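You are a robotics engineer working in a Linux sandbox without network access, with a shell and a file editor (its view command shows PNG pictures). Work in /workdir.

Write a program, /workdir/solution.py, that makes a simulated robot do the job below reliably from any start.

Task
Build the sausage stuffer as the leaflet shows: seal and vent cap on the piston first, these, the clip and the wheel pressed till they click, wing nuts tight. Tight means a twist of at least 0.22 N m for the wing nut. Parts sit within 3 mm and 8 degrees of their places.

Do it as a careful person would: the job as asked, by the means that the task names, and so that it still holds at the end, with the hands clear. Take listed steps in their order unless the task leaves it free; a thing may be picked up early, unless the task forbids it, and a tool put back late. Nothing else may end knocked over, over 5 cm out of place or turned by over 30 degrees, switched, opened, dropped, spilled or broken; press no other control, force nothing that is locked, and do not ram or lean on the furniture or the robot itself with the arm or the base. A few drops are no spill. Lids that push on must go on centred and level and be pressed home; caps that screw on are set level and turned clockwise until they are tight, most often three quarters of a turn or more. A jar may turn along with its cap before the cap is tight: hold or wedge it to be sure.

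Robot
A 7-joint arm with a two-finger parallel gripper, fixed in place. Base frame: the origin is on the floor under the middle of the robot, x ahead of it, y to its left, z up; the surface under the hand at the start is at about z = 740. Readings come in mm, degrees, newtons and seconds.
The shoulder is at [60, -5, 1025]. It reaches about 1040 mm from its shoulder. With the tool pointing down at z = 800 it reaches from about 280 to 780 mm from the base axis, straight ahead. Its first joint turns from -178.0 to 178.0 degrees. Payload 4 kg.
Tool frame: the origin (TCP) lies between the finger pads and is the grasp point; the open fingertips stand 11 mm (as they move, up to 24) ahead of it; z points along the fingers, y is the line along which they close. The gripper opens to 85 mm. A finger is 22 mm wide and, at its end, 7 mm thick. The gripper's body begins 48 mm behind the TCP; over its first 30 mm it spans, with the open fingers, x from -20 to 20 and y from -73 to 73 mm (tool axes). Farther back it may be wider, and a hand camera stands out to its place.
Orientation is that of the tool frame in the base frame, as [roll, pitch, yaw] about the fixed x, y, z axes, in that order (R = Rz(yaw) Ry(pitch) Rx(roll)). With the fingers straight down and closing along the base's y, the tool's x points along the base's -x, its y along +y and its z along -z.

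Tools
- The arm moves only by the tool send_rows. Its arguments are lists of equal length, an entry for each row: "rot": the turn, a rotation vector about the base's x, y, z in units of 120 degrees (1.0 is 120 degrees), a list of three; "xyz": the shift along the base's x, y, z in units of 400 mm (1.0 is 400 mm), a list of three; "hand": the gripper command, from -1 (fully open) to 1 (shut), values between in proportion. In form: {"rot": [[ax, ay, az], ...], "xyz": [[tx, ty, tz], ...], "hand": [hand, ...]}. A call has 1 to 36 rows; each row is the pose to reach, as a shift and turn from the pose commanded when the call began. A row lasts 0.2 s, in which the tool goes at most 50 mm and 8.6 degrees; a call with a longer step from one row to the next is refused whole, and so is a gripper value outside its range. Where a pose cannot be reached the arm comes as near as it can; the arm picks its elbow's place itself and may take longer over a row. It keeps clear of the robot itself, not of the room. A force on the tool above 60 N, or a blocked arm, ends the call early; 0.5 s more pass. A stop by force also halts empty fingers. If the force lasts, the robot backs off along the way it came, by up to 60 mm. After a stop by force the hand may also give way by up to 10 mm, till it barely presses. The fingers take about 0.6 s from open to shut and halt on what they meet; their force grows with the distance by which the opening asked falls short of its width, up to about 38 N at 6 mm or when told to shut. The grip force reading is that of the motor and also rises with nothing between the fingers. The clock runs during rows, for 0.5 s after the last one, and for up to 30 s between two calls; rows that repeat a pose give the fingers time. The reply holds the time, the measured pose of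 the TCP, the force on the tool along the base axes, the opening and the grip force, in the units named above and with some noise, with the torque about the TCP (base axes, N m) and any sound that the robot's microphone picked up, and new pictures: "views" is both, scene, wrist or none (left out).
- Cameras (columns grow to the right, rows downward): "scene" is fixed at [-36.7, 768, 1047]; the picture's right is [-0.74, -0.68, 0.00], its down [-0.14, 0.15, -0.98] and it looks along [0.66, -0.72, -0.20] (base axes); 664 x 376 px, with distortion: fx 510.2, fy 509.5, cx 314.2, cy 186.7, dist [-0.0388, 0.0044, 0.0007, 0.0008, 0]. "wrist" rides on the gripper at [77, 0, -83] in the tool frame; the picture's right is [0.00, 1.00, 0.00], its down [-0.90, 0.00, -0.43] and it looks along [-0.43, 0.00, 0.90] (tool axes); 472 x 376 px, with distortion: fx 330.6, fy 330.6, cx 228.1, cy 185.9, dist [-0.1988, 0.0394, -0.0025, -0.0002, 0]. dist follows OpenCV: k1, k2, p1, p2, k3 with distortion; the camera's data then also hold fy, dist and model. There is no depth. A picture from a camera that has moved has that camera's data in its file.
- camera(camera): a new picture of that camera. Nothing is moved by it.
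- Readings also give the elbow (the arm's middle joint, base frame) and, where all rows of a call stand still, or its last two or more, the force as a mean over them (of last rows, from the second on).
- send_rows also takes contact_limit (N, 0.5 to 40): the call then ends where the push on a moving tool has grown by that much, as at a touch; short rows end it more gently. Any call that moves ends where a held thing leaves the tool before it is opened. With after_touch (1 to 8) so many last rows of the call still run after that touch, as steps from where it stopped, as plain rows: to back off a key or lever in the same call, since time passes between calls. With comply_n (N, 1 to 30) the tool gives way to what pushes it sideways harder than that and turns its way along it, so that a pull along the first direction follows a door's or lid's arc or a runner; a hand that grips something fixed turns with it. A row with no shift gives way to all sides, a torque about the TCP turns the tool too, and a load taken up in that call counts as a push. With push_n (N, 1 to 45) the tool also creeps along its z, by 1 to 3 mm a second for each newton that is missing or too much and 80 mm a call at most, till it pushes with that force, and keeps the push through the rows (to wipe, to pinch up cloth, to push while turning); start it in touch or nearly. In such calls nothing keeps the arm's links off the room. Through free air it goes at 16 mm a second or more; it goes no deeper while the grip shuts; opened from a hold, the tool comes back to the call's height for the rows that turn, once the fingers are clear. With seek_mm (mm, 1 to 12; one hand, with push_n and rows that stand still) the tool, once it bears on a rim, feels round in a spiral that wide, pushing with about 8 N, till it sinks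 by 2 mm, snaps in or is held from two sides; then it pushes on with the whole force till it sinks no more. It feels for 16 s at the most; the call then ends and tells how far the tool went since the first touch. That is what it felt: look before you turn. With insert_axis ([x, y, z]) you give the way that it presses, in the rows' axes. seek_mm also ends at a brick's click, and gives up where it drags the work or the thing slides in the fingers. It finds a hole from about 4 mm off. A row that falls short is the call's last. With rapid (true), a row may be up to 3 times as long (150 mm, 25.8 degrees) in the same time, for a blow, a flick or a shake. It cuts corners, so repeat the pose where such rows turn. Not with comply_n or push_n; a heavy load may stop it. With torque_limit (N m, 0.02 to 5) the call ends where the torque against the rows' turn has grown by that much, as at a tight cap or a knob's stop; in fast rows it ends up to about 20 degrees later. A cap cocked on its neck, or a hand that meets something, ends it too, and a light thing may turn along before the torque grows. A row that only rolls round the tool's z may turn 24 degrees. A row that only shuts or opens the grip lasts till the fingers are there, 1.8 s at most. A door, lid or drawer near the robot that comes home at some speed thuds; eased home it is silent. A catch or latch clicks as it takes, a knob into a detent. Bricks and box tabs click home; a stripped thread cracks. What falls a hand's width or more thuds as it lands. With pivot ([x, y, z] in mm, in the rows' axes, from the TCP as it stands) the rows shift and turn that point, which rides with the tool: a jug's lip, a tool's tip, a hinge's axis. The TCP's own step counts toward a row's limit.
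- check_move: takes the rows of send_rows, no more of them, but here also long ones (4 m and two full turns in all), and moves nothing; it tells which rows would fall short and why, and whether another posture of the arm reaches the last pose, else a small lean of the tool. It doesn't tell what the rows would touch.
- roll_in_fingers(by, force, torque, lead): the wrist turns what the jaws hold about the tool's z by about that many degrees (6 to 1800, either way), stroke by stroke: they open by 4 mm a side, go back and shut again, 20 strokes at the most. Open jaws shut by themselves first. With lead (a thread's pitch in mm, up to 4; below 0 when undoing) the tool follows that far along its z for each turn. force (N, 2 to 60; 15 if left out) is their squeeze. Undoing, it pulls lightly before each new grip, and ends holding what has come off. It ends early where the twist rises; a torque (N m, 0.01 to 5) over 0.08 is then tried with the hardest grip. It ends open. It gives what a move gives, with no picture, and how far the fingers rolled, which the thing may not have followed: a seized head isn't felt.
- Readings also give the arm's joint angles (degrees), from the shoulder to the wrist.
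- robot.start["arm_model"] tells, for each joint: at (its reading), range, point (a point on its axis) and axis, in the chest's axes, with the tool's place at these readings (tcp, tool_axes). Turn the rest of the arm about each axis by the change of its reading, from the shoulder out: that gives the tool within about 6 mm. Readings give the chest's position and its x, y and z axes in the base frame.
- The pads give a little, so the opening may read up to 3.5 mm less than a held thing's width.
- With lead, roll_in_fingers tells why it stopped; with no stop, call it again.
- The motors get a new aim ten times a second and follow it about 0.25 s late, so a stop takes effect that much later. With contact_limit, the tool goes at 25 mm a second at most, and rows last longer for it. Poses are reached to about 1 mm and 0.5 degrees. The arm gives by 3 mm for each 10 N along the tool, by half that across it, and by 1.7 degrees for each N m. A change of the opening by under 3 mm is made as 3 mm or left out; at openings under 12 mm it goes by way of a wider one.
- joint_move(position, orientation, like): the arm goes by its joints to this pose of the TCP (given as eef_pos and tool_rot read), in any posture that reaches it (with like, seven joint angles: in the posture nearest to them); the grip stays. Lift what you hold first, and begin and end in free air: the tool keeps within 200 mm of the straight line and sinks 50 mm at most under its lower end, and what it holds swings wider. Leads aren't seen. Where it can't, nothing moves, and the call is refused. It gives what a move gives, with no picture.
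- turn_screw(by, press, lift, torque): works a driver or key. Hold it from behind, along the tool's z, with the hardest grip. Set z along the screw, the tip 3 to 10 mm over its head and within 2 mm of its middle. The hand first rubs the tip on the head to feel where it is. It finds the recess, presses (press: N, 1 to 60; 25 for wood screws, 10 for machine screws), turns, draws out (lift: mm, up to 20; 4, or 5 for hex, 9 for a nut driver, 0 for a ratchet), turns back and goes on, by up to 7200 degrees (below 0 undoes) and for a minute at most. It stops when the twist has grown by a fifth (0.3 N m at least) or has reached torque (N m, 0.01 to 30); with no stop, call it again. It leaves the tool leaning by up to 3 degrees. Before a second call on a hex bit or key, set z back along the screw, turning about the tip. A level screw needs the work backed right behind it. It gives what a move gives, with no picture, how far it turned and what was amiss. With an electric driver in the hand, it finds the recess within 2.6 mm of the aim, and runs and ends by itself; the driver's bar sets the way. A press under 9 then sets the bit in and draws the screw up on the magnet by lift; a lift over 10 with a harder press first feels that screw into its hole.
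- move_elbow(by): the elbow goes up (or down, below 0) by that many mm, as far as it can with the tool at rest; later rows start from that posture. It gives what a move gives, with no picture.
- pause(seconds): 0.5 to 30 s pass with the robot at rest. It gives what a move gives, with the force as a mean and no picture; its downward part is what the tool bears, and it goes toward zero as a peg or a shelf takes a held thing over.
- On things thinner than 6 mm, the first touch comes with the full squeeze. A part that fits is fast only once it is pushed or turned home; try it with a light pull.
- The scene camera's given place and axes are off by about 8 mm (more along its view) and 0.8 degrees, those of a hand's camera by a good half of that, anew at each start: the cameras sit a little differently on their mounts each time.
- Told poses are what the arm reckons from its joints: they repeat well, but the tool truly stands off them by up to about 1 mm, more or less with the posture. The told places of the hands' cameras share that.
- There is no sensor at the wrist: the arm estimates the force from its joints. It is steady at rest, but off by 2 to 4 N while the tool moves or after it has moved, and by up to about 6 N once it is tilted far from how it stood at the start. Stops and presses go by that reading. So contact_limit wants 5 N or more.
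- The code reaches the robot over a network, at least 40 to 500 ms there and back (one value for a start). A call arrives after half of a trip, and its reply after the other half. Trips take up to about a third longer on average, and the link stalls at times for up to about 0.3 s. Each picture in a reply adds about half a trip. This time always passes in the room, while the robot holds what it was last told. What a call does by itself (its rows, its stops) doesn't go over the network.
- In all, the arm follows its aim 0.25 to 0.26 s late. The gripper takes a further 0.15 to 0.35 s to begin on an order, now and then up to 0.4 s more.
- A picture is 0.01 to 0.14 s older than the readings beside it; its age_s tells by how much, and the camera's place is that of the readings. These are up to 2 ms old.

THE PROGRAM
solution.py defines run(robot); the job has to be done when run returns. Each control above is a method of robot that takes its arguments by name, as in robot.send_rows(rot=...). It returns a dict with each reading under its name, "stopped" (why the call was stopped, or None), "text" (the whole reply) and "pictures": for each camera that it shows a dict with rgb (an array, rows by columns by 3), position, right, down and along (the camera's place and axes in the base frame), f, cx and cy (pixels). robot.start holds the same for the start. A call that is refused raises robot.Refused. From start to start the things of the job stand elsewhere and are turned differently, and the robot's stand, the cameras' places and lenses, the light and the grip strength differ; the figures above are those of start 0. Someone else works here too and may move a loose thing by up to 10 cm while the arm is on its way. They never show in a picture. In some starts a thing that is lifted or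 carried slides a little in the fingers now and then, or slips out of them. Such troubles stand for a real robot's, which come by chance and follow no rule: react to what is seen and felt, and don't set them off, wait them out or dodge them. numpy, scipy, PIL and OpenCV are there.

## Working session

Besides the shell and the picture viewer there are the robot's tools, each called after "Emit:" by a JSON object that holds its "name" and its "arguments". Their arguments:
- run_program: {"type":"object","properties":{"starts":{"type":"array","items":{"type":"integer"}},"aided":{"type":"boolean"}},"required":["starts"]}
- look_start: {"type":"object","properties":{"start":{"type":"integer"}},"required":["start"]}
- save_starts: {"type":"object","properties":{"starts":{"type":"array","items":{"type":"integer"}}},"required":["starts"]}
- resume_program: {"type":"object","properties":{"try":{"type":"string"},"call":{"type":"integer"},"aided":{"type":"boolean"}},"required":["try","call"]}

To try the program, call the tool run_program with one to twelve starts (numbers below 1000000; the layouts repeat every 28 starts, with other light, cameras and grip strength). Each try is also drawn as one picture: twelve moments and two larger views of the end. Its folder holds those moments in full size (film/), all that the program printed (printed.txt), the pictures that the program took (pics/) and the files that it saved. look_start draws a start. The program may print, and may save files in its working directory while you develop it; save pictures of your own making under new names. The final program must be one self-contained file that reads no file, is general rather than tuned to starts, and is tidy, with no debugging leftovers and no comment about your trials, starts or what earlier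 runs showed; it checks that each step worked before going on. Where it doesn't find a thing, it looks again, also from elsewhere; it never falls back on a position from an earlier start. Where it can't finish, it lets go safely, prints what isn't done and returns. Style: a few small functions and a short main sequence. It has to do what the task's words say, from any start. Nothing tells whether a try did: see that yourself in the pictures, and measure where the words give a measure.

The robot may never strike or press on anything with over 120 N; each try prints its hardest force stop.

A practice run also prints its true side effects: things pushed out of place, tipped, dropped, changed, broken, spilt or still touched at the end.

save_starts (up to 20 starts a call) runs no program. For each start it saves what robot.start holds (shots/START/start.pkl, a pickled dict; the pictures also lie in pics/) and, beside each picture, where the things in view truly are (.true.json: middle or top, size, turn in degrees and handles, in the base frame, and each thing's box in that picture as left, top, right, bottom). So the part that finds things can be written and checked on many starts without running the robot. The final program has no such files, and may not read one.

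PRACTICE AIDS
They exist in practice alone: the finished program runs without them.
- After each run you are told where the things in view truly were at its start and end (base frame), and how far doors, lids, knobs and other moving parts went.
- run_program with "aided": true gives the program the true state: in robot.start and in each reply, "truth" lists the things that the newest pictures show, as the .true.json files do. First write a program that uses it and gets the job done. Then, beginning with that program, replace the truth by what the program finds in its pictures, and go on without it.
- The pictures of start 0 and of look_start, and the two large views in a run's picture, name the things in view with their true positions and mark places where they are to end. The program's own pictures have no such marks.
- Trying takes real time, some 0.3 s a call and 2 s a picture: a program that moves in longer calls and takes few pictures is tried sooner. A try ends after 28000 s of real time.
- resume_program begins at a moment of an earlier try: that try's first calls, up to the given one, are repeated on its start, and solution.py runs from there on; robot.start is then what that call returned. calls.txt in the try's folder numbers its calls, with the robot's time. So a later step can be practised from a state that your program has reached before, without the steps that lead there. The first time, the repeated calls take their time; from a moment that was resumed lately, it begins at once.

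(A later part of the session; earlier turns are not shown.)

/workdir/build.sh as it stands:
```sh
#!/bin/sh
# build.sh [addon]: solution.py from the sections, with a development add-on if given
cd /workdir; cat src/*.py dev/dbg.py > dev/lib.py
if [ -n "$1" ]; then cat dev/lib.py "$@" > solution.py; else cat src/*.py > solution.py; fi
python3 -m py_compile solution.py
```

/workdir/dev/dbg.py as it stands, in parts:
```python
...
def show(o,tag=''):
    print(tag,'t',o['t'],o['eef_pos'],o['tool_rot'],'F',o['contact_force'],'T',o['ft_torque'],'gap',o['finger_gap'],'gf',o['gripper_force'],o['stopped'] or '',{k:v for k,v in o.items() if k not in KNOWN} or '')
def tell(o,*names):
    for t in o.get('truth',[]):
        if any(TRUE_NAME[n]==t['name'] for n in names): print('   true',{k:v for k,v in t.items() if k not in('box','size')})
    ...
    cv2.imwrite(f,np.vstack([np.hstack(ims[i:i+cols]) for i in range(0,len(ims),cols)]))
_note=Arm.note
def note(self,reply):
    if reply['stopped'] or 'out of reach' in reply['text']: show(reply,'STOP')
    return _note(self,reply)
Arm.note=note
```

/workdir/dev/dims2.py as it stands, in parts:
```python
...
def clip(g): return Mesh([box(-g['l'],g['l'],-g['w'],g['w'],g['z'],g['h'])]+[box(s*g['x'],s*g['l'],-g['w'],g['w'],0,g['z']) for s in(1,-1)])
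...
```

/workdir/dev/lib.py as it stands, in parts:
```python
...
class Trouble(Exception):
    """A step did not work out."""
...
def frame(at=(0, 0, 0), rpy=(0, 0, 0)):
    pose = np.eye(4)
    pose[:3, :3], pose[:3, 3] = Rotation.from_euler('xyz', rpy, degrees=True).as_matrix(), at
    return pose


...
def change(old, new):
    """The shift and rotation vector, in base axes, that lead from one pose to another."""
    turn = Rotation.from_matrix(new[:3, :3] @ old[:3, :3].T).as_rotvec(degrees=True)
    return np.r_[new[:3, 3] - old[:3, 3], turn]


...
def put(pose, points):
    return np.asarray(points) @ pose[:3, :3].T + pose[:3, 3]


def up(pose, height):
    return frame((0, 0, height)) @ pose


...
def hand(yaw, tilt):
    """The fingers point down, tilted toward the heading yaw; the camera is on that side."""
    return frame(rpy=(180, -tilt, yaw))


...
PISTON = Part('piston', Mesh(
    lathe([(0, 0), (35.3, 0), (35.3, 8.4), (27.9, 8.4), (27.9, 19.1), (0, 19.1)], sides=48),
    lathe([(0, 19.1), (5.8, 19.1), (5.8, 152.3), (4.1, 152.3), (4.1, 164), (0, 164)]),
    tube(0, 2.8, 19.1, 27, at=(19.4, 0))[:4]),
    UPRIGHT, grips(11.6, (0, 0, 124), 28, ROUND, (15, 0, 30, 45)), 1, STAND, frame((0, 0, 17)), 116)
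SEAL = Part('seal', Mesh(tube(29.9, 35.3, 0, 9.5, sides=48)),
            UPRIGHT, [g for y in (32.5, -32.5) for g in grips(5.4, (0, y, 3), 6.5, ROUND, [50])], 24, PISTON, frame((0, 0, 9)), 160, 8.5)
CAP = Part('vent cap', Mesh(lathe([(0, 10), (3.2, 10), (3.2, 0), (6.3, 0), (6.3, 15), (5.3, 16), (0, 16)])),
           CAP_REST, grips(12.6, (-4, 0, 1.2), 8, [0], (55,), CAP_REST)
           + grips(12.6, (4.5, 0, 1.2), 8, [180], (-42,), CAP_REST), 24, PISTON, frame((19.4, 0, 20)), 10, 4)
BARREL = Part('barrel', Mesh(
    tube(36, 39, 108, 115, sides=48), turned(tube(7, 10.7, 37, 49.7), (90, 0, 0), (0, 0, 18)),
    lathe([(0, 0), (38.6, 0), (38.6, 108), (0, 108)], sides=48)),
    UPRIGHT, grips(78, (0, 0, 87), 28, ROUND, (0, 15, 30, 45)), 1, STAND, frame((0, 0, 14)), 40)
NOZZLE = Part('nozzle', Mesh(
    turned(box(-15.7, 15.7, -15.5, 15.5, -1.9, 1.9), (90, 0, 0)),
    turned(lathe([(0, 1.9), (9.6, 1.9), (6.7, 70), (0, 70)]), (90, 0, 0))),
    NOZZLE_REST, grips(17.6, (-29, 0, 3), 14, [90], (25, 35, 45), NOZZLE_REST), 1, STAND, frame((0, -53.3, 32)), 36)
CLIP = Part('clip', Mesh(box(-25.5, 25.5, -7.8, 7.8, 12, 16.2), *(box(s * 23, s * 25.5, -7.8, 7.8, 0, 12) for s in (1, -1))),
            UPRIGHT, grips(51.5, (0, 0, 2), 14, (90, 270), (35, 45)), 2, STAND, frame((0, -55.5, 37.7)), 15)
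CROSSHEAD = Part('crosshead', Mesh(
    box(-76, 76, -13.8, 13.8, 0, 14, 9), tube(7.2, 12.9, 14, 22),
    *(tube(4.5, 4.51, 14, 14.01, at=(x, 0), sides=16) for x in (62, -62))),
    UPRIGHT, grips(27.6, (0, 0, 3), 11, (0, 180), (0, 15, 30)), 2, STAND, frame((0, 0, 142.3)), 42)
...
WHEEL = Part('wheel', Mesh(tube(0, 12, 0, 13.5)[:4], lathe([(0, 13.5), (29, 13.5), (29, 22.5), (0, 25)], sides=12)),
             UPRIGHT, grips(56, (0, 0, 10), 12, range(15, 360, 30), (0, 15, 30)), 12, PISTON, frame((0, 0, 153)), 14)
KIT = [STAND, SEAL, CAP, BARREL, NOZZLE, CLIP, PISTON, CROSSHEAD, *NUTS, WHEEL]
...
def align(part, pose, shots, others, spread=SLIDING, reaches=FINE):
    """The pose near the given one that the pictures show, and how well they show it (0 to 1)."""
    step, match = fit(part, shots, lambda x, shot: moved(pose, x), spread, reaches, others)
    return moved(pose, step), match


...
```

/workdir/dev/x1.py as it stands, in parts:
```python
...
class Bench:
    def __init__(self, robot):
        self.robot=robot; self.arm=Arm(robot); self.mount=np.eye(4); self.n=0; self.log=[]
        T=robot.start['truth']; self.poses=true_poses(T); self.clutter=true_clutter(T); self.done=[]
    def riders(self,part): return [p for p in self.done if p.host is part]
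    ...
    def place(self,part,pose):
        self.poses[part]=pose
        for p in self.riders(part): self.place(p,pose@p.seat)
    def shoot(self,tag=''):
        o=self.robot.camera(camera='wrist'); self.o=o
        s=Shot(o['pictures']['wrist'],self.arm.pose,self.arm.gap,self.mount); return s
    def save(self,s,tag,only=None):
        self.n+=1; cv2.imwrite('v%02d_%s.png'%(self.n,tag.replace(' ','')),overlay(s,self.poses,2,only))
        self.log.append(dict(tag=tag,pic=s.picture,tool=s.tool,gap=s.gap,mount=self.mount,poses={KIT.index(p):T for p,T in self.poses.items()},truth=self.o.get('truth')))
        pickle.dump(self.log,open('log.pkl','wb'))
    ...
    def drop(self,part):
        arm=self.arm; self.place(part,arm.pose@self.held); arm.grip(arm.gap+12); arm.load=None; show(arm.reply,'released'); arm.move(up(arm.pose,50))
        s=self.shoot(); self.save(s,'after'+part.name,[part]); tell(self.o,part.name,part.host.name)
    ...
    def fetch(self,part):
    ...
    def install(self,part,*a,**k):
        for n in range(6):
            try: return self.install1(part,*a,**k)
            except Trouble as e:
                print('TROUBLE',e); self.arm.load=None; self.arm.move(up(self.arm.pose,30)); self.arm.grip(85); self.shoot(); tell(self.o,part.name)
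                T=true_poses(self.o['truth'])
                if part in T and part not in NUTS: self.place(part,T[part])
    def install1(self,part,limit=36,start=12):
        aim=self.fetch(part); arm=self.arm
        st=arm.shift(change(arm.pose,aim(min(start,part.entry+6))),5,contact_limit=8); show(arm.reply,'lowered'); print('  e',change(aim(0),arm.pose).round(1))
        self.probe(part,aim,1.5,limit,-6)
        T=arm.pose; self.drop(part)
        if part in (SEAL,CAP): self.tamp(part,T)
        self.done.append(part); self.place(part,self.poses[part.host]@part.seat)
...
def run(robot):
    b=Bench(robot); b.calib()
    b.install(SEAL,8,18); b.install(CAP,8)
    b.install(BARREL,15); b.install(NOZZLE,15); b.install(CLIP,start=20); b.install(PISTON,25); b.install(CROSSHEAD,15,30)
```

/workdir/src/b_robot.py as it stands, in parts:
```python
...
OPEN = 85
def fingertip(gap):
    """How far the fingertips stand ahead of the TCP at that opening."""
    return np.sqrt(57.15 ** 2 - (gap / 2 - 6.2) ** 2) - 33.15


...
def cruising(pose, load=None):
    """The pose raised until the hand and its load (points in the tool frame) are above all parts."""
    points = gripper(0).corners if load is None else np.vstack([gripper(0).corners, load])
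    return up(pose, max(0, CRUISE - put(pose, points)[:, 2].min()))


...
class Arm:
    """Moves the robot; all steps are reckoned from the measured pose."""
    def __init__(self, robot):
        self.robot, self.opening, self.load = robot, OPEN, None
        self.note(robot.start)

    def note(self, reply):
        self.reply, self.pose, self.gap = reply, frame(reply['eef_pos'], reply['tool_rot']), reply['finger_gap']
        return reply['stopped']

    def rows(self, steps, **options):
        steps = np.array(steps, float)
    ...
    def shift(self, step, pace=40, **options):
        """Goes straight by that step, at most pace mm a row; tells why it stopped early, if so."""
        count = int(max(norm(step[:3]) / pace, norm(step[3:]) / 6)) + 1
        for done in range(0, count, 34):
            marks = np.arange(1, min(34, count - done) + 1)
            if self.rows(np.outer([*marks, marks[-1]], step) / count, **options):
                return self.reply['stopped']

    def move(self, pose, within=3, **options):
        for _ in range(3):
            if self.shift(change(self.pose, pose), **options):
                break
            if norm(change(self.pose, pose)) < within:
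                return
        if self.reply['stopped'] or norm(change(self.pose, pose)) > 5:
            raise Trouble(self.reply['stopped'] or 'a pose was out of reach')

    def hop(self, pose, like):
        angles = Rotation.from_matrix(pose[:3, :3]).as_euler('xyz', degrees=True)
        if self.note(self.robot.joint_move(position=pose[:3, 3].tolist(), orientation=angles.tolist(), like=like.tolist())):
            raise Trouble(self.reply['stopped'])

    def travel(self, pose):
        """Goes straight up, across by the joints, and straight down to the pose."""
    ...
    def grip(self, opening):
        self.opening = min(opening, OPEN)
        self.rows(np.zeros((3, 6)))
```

```bash
cd /workdir/runs; grep -v '^ *File\|^    \S\|~~' 014_start2/printed.txt | cut -c1-200 | head -75; echo ======;  grep -v '^ *File\|^    \S\|~~' 014_start30/printed.txt | cut -c1-200 | sed -n 8,62p
```

```text
calib [579.2 229.9 740.0 | 0.0 0.0 -89.4] [-1.08  3.7  -3.12  0.21  0.16 -0.12] 0.7229630553282625
find seal [463.0 414.8 740.0 | 0.0 0.0 156.8] vs truth [0.  0.8 0.  0.  0.  2.8] match 0.69
plan seal 12 15 1.0889956782538575
pre seal [-1.   0.7  0.   0.   0.   1.4] match 0.70
at t 74.7 [440.1, 441.4, 766.2] [-179.7, -49.8, 22.8] F [-1.0, -0.2, -1.1] T [0.19, -0.4, -0.06] gap 25.9 gf 0.0  
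   err [ 0.4  0.1 -0.6  0.1  0.3 -0.1]
gripped t 76.3 [440.1, 441.4, 766.2] [-179.7, -49.8, 22.8] F [-1.0, -0.4, -1.1] T [0.22, -0.48, -0.07] gap 6.0 gf 38.4  {'mean force': [-0.97, -0.37, -1.03]}
lifted t 77.3 [439.9, 441.9, 796.6] [-179.6, -49.8, 22.8] F [-0.5, -0.7, -0.9] T [0.14, -0.37, -0.05] gap 6.0 gf 38.4  
inhand seal [-0.4 -0.3 -0.7  0.8  0.1  0.3] match 0.63
   true {'name': 'piston seal', 'centre': [461.0, 416.0, 776.0], 'yaw': 152.0, 'tilt': 1, 'foot_top_z': [771.0, 781.0]}
   est [461.4 416.6 769.4 | -0.6 -0.8 158.6]
inhand seal [-0.1 -0.2 -1.3  0.2  0.9 -0. ] match 0.65
   true {'name': 'piston seal', 'centre': [664.0, -61.0, 922.0], 'yaw': 104.0, 'tilt': 2, 'foot_top_z': [915.0, 928.0]}
   est [664.2 -60.9 916.0 | -0.8 0.5 110.4]
host [0.4 1.2 0.  0.  0.  0. ] match 0.57
inhand seal [ 0.5 -0.1 -0.3  0.2 -0.3 -0.1] match 0.63
   true {'name': 'piston seal', 'centre': [666.0, -61.0, 780.0], 'yaw': 104.0, 'tilt': 2, 'foot_top_z': [773.0, 786.0]}
   est [665.9 -59.9 774.4 | 0.1 -0.3 110.4]
host [ 0.3  0.2  0.   0.   0.  -0. ] match 0.77
lowered t 104.2 [671.6, -27.6, 791.6] [178.6, -49.4, -24.9] F [-0.6, -0.3, -0.4] T [-0.1, -0.21, 0.08] gap 6.0 gf 38.2  
  e [ 0.3 -0.6 17.4 -0.1 -0.1 -0.1]
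  e [ 0.4 -0.5 16.5 -0.1 -0.1 -0.1] F [-0.4, -0.5, 0.0] 38.3 6.0 
  e [ 0.5 -0.5 14.7 -0.1 -0.1 -0.1] F [-0.6, -0.6, 0.4] 37.8 6.0 
  e [ 0.4 -0.5 13.4 -0.1 -0.1 -0.1] F [-0.9, -0.6, 0.1] 37.9 6.0 
  e [ 0.5 -0.5 11.1 -0.1 -0.1 -0.1] F [-1.1, -0.2, 0.2] 38.6 6.0 
  e [ 0.5 -0.7 10.3 -0.1 -0.1 -0.1] F [-1.1, 0.2, 0.3] 38.1 6.0 
  e [ 0.7 -0.6  9.1 -0.2 -0.2 -0.1] F [-1.2, 0.1, 1.7] 38.5 6.0 
  e [ 0.7 -0.6  9.1 -0.2 -0.3 -0.1] F [-1.9, 0.3, 4.4] 38.6 6.0 
  e [ 0.7 -0.6  9.  -0.3 -0.4 -0.2] F [-2.6, 0.3, 6.1] 37.9 6.0 
  e [ 0.7 -0.6  9.  -0.3 -0.5 -0.2] F [-3.9, 0.5, 9.0] 38.8 6.0 
released t 117.1 [672.1, -28.0, 783.5] [178.4, -49.8, -24.8] F [-1.1, 0.2, 0.2] T [-0.12, -0.35, -0.05] gap 18.0 gf 0.2  {'mean force': [-1.32, 0.42, 0.65]}
   true {'name': 'stuffer piston', 'centre': [665.0, -61.0, 822.0], 'yaw': -70.0, 'tilt': 0, 'foot_top_z': [740.0, 904.0]}
   true {'name': 'piston seal', 'centre': [665.0, -61.0, 755.0], 'yaw': 104.0, 'tilt': 0, 'foot_top_z': [750.0, 760.0]}
   true {'name': 'stuffer piston', 'centre': [665.0, -61.0, 822.0], 'yaw': -70.0, 'tilt': 0, 'foot_top_z': [740.0, 904.0]}
   true {'name': 'piston seal', 'centre': [665.0, -61.0, 755.0], 'yaw': 104.0, 'tilt': 0, 'foot_top_z': [750.0, 760.0]}
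  e [ 0.1 -0.6 11.5  0.2  0.5 -0.3] F [-0.3, 0.2, 0.4] 0.1 59.5 
  e [-0.2 -0.6  9.3  0.2  0.5 -0.3] F [-0.4, 0.3, -0.2] 0.2 59.5 
  e [-0.1 -0.7  8.3  0.2  0.5 -0.3] F [0.1, 0.1, -0.1] 0.1 59.5 
  e [-0.2 -0.8  7.2  0.2  0.5 -0.3] F [0.0, 0.1, 0.1] 0.0 59.5 
  e [-0.4 -0.9  4.7  0.2  0.5 -0.2] F [-0.1, 0.2, -0.4] 0.0 59.5 
  e [-0.3 -0.7  3.9  0.2  0.5 -0.3] F [0.1, 0.3, -0.4] 0.0 59.5 
  e [-0.3 -0.6  1.8  0.2  0.5 -0.3] F [0.1, 0.6, -0.1] 0.0 59.5 
  e [-0.1 -0.6  1.6  0.2  0.4 -0.2] F [0.0, 0.6, 2.3] 0.5 59.5 
  e [ 0.2 -0.7  1.6  0.1  0.1 -0.2] F [-0.2, 0.7, 3.0] 0.6 59.5 
  e [ 0.4 -0.8  1.4  0.1 -0.1 -0.2] F [-1.7, 0.8, 6.5] 0.4 59.5 
  e [ 0.4 -0.7  1.4  0.  -0.2 -0.3] F [-1.2, 0.1, 7.8] 0.0 59.5 
  e [ 0.5 -0.6  1.2  0.  -0.4 -0.3] F [-2.4, 0.2, 11.0] 2.0 60.0 
  e [ 0.6 -0.6  1.1  0.  -0.4 -0.3] F [-2.9, 0.2, 12.5] 1.9 60.0 
  e [ 0.6 -0.6  1.1  0.  -0.6 -0.2] F [-2.7, 0.9, 13.7] 2.1 60.0 
  e [ 1.4 -0.7  0.8 -0.  -1.2 -0.2] F [-3.3, 0.4, 17.0] 2.3 60.0 
  e [ 1.7 -0.7  0.8 -0.1 -1.2 -0.3] F [-4.8, 0.6, 18.8] 3.2 60.0 
  e [ 1.3 -0.8  0.  -0.1 -1.3 -0.3] F [-5.1, 0.0, 20.8] 3.6 60.5 {'heard': 'snap'}
  e [ 1.5 -0.8  0.  -0.  -1.3 -0.2] F [-6.0, 0.8, 22.0] 4.3 60.5 
  e [ 1.7 -0.8 -0.1 -0.1 -1.6 -0.3] F [-6.3, 0.3, 24.3] 4.9 60.5 
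  e [ 1.8 -0.8 -0.1 -0.1 -1.7 -0.3] F [-7.0, 0.3, 25.7] 4.9 60.7 
  e [ 2.3 -0.8 -0.5 -0.1 -1.8 -0.3] F [-8.3, 0.4, 28.7] 6.0 60.7 
  e [ 2.4 -0.8 -0.6 -0.1 -2.  -0.3] F [-7.8, 1.0, 29.9] 6.4 60.7 
  e [ 2.7 -0.8 -0.7 -0.2 -2.1 -0.3] F [-9.0, 1.2, 33.1] 6.6 61.2 
STOP t 161.9 [652.7, -59.0, 806.2] [-179.7, -53.6, -5.7] F [-0.2, 0.7, -1.5] T [-0.02, -0.48, -0.07] gap 59.3 gf 0.1 stopped in row 3: the held thing left the tool; the commanded pose is now the measu
TROUBLE stopped in row 3: the held thing left the tool; the commanded pose is now the measured one
   true {'name': 'piston seal', 'centre': [665.0, -60.0, 754.0], 'yaw': 104.0, 'tilt': 0, 'foot_top_z': [749.0, 759.0]}
find seal [665.5 -59.2 740.0 | 0.0 0.0 99.8] vs truth [ 0.5  0.8  0.   0.   0.  -4.2] match 0.36
stage 0 48
Traceback (most recent call last):
ValueError: zero-size array to reduction operation minimum which has no identity
======
lifted t 63.4 [440.5, 441.3, 797.1] [179.7, -49.8, 22.3] F [1.8, 3.1, -0.8] T [-0.05, 0.0, -0.16] gap 5.4 gf 42.3  
inhand seal [-1.1  0.2  0.2 -0.8 -1.1 -0.2] match 0.67
   true {'name': 'piston seal', 'centre': [461.0, 414.0, 776.0], 'yaw': 150.0, 'tilt': 2, 'foot_top_z': [770.0, 782.0]}
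   est [461.2 414.0 769.6 | 1.5 -0.4 156.6]
inhand seal [-0.4 -0.1 -0.5  0.1  1.1  0. ] match 0.68
   true {'name': 'piston seal', 'centre': [665.0, -60.0, 921.0], 'yaw': 103.0, 'tilt': 1, 'foot_top_z': [915.0, 927.0]}
   est [665.3 -59.9 915.4 | -1.0 0.9 109.8]
host [0.3 0.5 0.  0.  0.  0. ] match 0.59
inhand seal [-0.3  0.   0.7  0.  -0.1  0. ] match 0.68
   true {'name': 'piston seal', 'centre': [666.0, -60.0, 780.0], 'yaw': 104.0, 'tilt': 1, 'foot_top_z': [775.0, 786.0]}
   est [665.9 -61.0 773.8 | -0.0 0.2 110.2]
host [0.3 0.  0.  0.  0.  0. ] match 0.78
lowered t 88.8 [671.1, -27.2, 795.8] [-179.4, -50.1, -24.9] F [-0.4, 2.5, 2.2] T [0.04, 0.18, -0.27] gap 5.4 gf 43.3  
  e [ 0.4 -0.3 18.4 -0.1  0.   0.2]
  e [ 0.4 -0.4 16.5 -0.1  0.   0.2] F [-1.5, 1.8, 2.3] 43.0 5.4 
  e [ 0.1 -0.4 15.2 -0.1  0.   0.2] F [-2.1, 1.7, 3.6] 43.5 5.4 
  e [ 0.2 -0.5 13.4 -0.1  0.   0.2] F [-0.5, 0.4, 3.0] 42.6 5.4 
  e [ 0.2 -0.5 12.1 -0.1  0.   0.2] F [-0.4, 2.2, 2.9] 42.8 5.4 
  e [ 0.2 -0.4 10.  -0.1  0.   0.2] F [-1.8, 2.2, 2.1] 42.9 5.4 
  e [ 0.3 -0.3  9.1 -0.1  0.   0.2] F [-1.0, 2.8, 1.5] 43.0 5.4 
  e [ 0.1 -0.4  6.4 -0.1  0.   0.2] F [-0.1, 2.2, 1.9] 43.1 5.4 
  e [ 0.4 -0.3  6.  -0.1  0.   0.2] F [0.0, 2.8, 1.4] 43.7 5.4 
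  e [ 0.2 -0.2  5.5 -0.2 -0.2  0.2] F [0.6, 2.3, 3.7] 43.0 5.4 
  e [ 0.1 -0.1  5.1 -0.2 -0.2  0.2] F [-0.8, 2.6, 6.0] 43.3 5.4 
  e [ 0.1 -0.1  5.  -0.3 -0.3  0.1] F [-2.2, 2.8, 9.1] 43.0 5.4 
released t 104.0 [670.1, -27.0, 783.0] [-179.5, -50.5, -24.9] F [-0.4, 2.2, 0.4] T [0.02, -0.09, -0.06] gap 18.0 gf 0.0  {'mean force': [-0.22, 2.41, 1.45]}
   true {'name': 'stuffer piston', 'centre': [663.0, -65.0, 822.0], 'yaw': -69.0, 'tilt': 0, 'foot_top_z': [740.0, 904.0]}
   true {'name': 'piston seal', 'centre': [663.0, -65.0, 755.0], 'yaw': 103.0, 'tilt': 0, 'foot_top_z': [750.0, 760.0]}
   true {'name': 'stuffer piston', 'centre': [663.0, -65.0, 822.0], 'yaw': -69.0, 'tilt': 0, 'foot_top_z': [740.0, 904.0]}
   true {'name': 'piston seal', 'centre': [663.0, -65.0, 755.0], 'yaw': 103.0, 'tilt': 0, 'foot_top_z': [750.0, 760.0]}
  e [ 0.4 -0.3 10.9 -0.2 -0.1  0.3] F [-0.8, 1.5, 0.8] 0.1 59.5 
  e [-0.  -0.3  9.6 -0.2 -0.1  0.3] F [-0.3, 2.0, 0.3] 0.2 59.5 
  e [ 0.1 -0.3  7.5 -0.2 -0.1  0.3] F [1.3, 0.8, 1.9] 0.2 59.5 
  e [ 0.2 -0.2  6.5 -0.2 -0.1  0.3] F [0.0, 2.7, 2.7] 0.1 59.5 
  e [ 0.2 -0.4  5.4 -0.2 -0.1  0.3] F [1.2, 3.1, 2.3] 0.1 59.5 
  e [ 0.3 -0.4  3.6 -0.2 -0.1  0.3] F [1.3, 3.2, 1.9] 0.1 59.5 
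  e [-0.  -0.5  2.5 -0.2 -0.1  0.3] F [0.1, 3.4, 1.1] 0.1 59.5 
  e [-0.  -0.4  0.6 -0.2 -0.1  0.3] F [0.2, 3.3, 0.3] 0.1 59.5 
  e [ 0.1 -0.4  0.5 -0.2 -0.2  0.3] F [-0.1, 3.7, 2.2] 0.4 59.5 
  e [ 0.1 -0.4  0.3 -0.3 -0.3  0.3] F [-0.7, 3.8, 4.2] 1.2 59.5 
  e [ 0.5 -0.2  0.1 -0.4 -0.2 -0.3] F [-2.0, 2.3, 7.0] 2.2 59.8 
  e [ 0.5  0.1 -0.3 -0.4 -0.3 -0.3] F [-3.0, 2.3, 8.8] 2.2 59.8 
  e [ 0.7  0.1 -0.4 -0.5 -0.4 -0.4] F [-3.8, 2.4, 10.5] 2.4 59.8 
  e [ 0.8  0.3 -0.6 -0.6 -0.5 -0.3] F [-3.8, 2.0, 12.8] 3.8 60.5 
  e [ 0.9  0.3 -0.7 -0.7 -0.7 -0.3] F [-3.7, 2.8, 14.3] 3.7 60.5 
  e [ 1.2  0.1 -0.8 -0.8 -0.8 -0.4] F [-4.9, 3.1, 17.3] 4.7 60.5 
  e [ 1.4  0.1 -0.9 -0.9 -0.9 -0.5] F [-5.1, 3.1, 18.6] 5.6 60.9 
  e [ 1.7  0.1 -1.2 -1.  -1.  -0.5] F [-5.7, 3.6, 20.0] 7.0 61.2 
  e [ 2.2 -0.  -1.9 -1.1 -1.1 -0.5] F [-6.5, 3.8, 21.7] 7.3 61.2 
  e [ 2.4 -0.1 -2.  -1.3 -1.3 -0.5] F [-6.6, 3.5, 24.0] 8.5 61.5 
  e [ 2.6 -0.4 -2.2 -1.3 -1.4 -0.4] F [-7.7, 3.5, 25.8] 9.0 61.5 
  e [ 2.7 -0.6 -1.9 -1.4 -1.5 -0.3] F [-9.0, 3.5, 28.4] 9.9 61.2 
  e [ 3.1 -0.7 -2.  -1.5 -1.7 -0.3] F [-8.5, 3.0, 29.2] 11.4 61.2 
  e [ 3.4 -0.7 -2.1 -1.6 -1.8 -0.4] F [-8.8, 3.1, 30.9] 11.4 61.2 
  e [ 3.8 -0.9 -2.3 -1.7 -1.9 -0.3] F [-9.9, 3.5, 34.0] 12.2 61.5 
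```

```bash
cd /workdir; python3 - <<'EOF'
s=open('src/b_robot.py').read()
s=s.replace("""        self.robot, self.opening, self.load = robot, OPEN, None
""","""        self.robot, self.opening, self.load, self.clicks = robot, OPEN, None, 0
""")
s=s.replace("""        return reply['stopped']

    def rows""","""        self.force = np.array(reply.get('mean force', reply['contact_force']))
        self.clicks += any(sound in reply.get('heard', '') for sound in ('snap', 'click'))
        if 'left the tool' not in (reply['stopped'] or ''):
            return reply['stopped']
        if self.load is not None:
            raise Trouble('it slipped out of the fingers')

    def rows""")
a=s.index("    def move(self, pose"); b=s.index("    def hop(")
s=s[:a]+'''    def move(self, pose, within=3, **options):
        for _ in range(3):
            if self.shift(change(self.pose, pose), **options):
                raise Trouble('the hand met something')
            if norm(change(self.pose, pose)) < within:
                return
        if norm(change(self.pose, pose)) > 5:
            raise Trouble('a pose was out of reach')

'''+s[b:]
s=s.replace("raise Trouble(self.reply['stopped'])","raise Trouble('the arm met something')")
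s=s.rstrip()+'''

    def bear(self, force, free):
        """Pushes straight down with that force, or until something clicks; free is the reading in free air."""
        clicks = self.clicks
        for _ in range(14):
            excess = self.force - free - (0, 0, force)
            if self.clicks > clicks or abs(excess[2]) < 1.5:
                break
            step = np.clip(excess * (0.2, 0.2, 0.6), (-1, -1, -4), (1, 1, 6))
            self.rows([[*step, 0, 0, 0]] * 3)


'''
open('src/b_robot.py','w').write(s)
s=open('dev/x1.py').read()
a=s.index("    def install1("); b=s.index("EXTRA={")
s=s[:a]+'''    def install1(self,part,limit=30,start=12):
        aim=self.fetch(part); arm=self.arm; free=arm.force; c0=arm.clicks; arm.aim=aim
        st=arm.shift(change(arm.pose,aim(part.short-3)),2,contact_limit=6); show(arm.reply,'lowered'); print('  e',change(aim(0),arm.pose).round(1),'free',free)
        arm.bear(limit,free); self.shoot(); tell(self.o,part.name,part.host.name); arm.bear(1,free); arm.aim=None
        T=arm.pose; self.drop(part); self.done.append(part)
        if part in (SEAL,CAP,CLIP,WHEEL) and arm.clicks==c0: self.tamp(part,T)
        self.place(part,self.poses[part.host]@part.seat)
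        pickle.dump((self.mount,{KIT.index(p):T for p,T in self.poses.items()},[KIT.index(p) for p in self.done],self.T),open('state_%d.pkl'%KIT.index(part),'wb')); print('STATE',part.name,arm.reply['t'])
    def tamp(self,part,T):
        arm=self.arm; gap=59 if part is SEAL else 0; host=part.host
        R=T.copy(); R[:3,3]=0
        if part is SEAL: R=hand(np.degrees(np.arctan2(T[1,3],T[0,3]-60)),56)
        c=min((put(R,(x,0,fingertip(gap))) for x in (11,-11)),key=lambda p:p[2]); aim=lambda h:up(frame(put(self.poses[host]@part.seat,(0,0,part.mesh.corners[:,2].max()))-c)@R,h)
        arm.move(cruising(arm.pose)); arm.grip(gap); arm.travel(aim(25)); s=self.shoot(); self.place(part,self.poses[host]@part.seat)
        T,m=align(host,self.poses[host],[s],self.poses,(5,5,0,0,0,1),(12,8,6,4,3,2,2)); print('host',change(self.poses[host],T).round(1),'match %.2f'%m); self.place(host,T)
        self.save(s,'pretamp',[part,host]); tell(self.o,part.name,'piston'); arm.move(aim(12),.5); free=arm.force; arm.aim=aim
        arm.shift(change(arm.pose,aim(-3)),2,contact_limit=6); arm.bear(35,free); arm.bear(1,free); arm.aim=None
        arm.move(aim(50)); s=self.shoot(); self.save(s,'tamped',[part]); tell(self.o,part.name,'piston')
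'''+s[b:]
s=s.replace("T=robot.start['truth']; self.poses","T=self.T=robot.start['truth']; self.poses")
a=s.index("    b.install(SEAL")
s=s[:a]+"""    b.install(SEAL,4); b.install(CAP,4)
    b.install(BARREL,10); b.install(NOZZLE,10); b.install(CLIP,33); b.install(PISTON,20); b.install(CROSSHEAD,10)
"""
s=s.replace("print('TROUBLE',e);","print('TROUBLE',e); self.arm.aim=None;")
open('dev/x1.py','w').write(s)
s=open('dev/dbg.py').read()
a=s.index("_note=Arm.note")
s=s[:a]+'''_note=Arm.note
def note(self,o):
    if getattr(self,'aim',None): print('  e',change(self.aim(0),frame(o['eef_pos'],o['tool_rot'])).round(1),'F',o.get('mean force',o['contact_force']),o['gripper_force'],o['finger_gap'],o.get('heard',''),(o['stopped'] or '')[:40])
    elif o['stopped'] or 'out of reach' in o['text'] or 'heard' in o: show(o,'STOP')
    return _note(self,o)
Arm.note=note; Arm.aim=None
'''
open('dev/dbg.py','w').write(s)
EOF
./build.sh dev/x1.py
```

```text
(no output)
```

Emit:
{"name": "run_program", "arguments": {"starts": [30], "aided": true}}

```text
start 30: the program ran to its end; ended at 448 s after 310 calls; force stops 0; side effects: none; picture: runs/015_start30/film.png
truly, at the start (base frame, mm): stuffer stand middle [570.0, 229.0, 824.0], turned -89.0 degrees; stuffer barrel middle [622.0, 481.0, 797.0], turned -168.0 degrees; stuffing nozzle middle [434.0, 299.0, 751.0], turned -60.0 degrees; stuffer piston middle [665.0, -61.0, 822.0], turned -70.0 degrees; stuffer crosshead middle [477.0, 76.0, 751.0], turned 160.0 degrees; nozzle clip middle [345.0, 500.0, 748.0], turned 170.0 degrees; piston seal middle [463.0, 414.0, 745.0], turned 154.0 degrees; vent cap middle [352.0, 53.0, 746.0], turned 95.0 degrees; wing nut middle [395.0, -58.0, 750.0], turned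 76.0 degrees; wing nut middle [341.0, 221.0, 750.0], turned -134.0 degrees; hand wheel middle [550.0, -95.0, 752.0], turned 28.0 degrees
truly, at the end (base frame, mm): stuffer stand middle [570.0, 229.0, 824.0], turned -89.0 degrees; stuffer barrel middle [574.0, 229.0, 811.0], turned -87.0 degrees; stuffing nozzle middle [492.0, 228.0, 771.0], turned -89.0 degrees; stuffer piston middle [578.0, 229.0, 841.0], turned -84.0 degrees; stuffer crosshead middle [579.0, 229.0, 893.0], turned -89.0 degrees; nozzle clip middle [524.0, 228.0, 788.0], turned 92.0 degrees; piston seal middle [579.0, 229.0, 774.0], turned 89.0 degrees; wing nut middle [395.0, -58.0, 750.0], turned 76.0 degrees; wing nut middle [341.0, 221.0, 750.0], turned -134.0 degrees; hand wheel middle [550.0, -95.0, 752.0], turned 28.0 degrees; leaflet middle [818.0, 233.0, 873.0], turned -89.0 degrees
 0.   0.  -0.1] match 0.74
plan crosshead 0 3 0.7141402094423754
pre crosshead [ 0.3 -0.3  0.   0.   0.   0.2] match 0.72
at t 419.6 [477.4, 75.8, 766.5] [179.9, 0.0, -19.9] F [0.6, 2.1, 2.1] T [-0.39, -0.04, 0.02] gap 47.9 gf 0.1  
   err [-0.4  0.7  0.  -0.1  0.  -0. ]
gripped t 421.6 [477.5, 75.9, 766.6] [179.9, 0.0, -19.9] F [0.8, 0.8, 1.0] T [-0.16, 0.01, -0.11] gap 27.9 gf 43.7  {'mean force': [0.37, 2.08, 2.21]}
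lifted t 422.6 [477.8, 75.1, 796.3] [179.9, 0.0, -19.9] F [2.8, 2.4, -0.7] T [-0.4, 0.33, -0.12] gap 27.9 gf 44.3  
inhand crosshead [-0.2  0.2  0.7 -0.5  0.4  0. ] match 0.76
   true {'name': 'stuffer crosshead', 'centre': [477.0, 75.0, 781.0], 'yaw': 160.0, 'tilt': 0, 'foot_top_z': [770.0, 792.0]}
   est [477.7 74.7 769.1 | 0.6 0.4 160.1]
inhand crosshead [-0.1 -0.5  0.1  1.  -0.1 -0.1] match 0.75
   true {'name': 'stuffer crosshead', 'centre': [579.0, 230.0, 941.0], 'yaw': -89.0, 'tilt': 1, 'foot_top_z': [929.0, 953.0]}
   est [578.4 229.3 929.6 | -1.1 -0.3 -89.4]
host [0.2 0.2 0.  0.  0.  0.3] match 0.44
  e [-0.2  0.  -1.   0.3  0.1  0. ] F [1.9, 2.3, 1.4] 44.2 27.9  stopped in row 27: the force on the tool
lowered t 441.4 [579.9, 229.3, 908.6] [179.6, 0.0, 90.9] F [1.9, 2.3, 1.4] T [-0.3, 0.27, -0.06] gap 27.9 gf 44.2 stopped in row 27: the force on the tool changed by as much as was asked; the commanded pose now lies on the row's line, as far along as the tool got {'stopped in row 27': "the force on the tool changed by as much as was asked; the commanded pose now lies on the row's line, as far along as the tool got"}
  e [-0.2  0.  -1.   0.3  0.1  0. ] free [ 1.   2.  -1.8]
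  e [ 0.1  0.2 -1.   0.4  0.  -0.1] F [-0.15, 0.76, 6.14] 44.7 27.9  
  e [ 0.2  0.2 -1.   0.4  0.  -0.1] F [-1.4, 0.53, 9.29] 45.0 27.9  
   true {'name': 'stuffer stand', 'centre': [570.0, 229.0, 824.0], 'yaw': -89.0, 'tilt': 0, 'foot_top_z': [740.0, 909.0]}
   true {'name': 'stuffer crosshead', 'centre': [580.0, 230.0, 893.0], 'yaw': -89.0, 'tilt': 0, 'foot_top_z': [882.0, 904.0]}
  e [-0.6 -0.5 -0.8  0.3  0.1  0. ] F [0.59, 2.31, -0.43] 44.6 27.9  
released t 446.5 [579.7, 228.8, 909.6] [179.6, 0.0, 90.9] F [1.3, 2.6, 1.2] T [-0.34, 0.24, 0.05] gap 39.4 gf 0.1  {'mean force': [1.11, 2.45, 0.78]}
   true {'name': 'stuffer stand', 'centre': [570.0, 229.0, 824.0], 'yaw': -89.0, 'tilt': 0, 'foot_top_z': [740.0, 909.0]}
   true {'name': 'stuffer crosshead', 'centre': [579.0, 229.0, 893.0], 'yaw': -89.0, 'tilt': 0, 'foot_top_z': [882.0, 904.0]}
STATE crosshead 447.7
```

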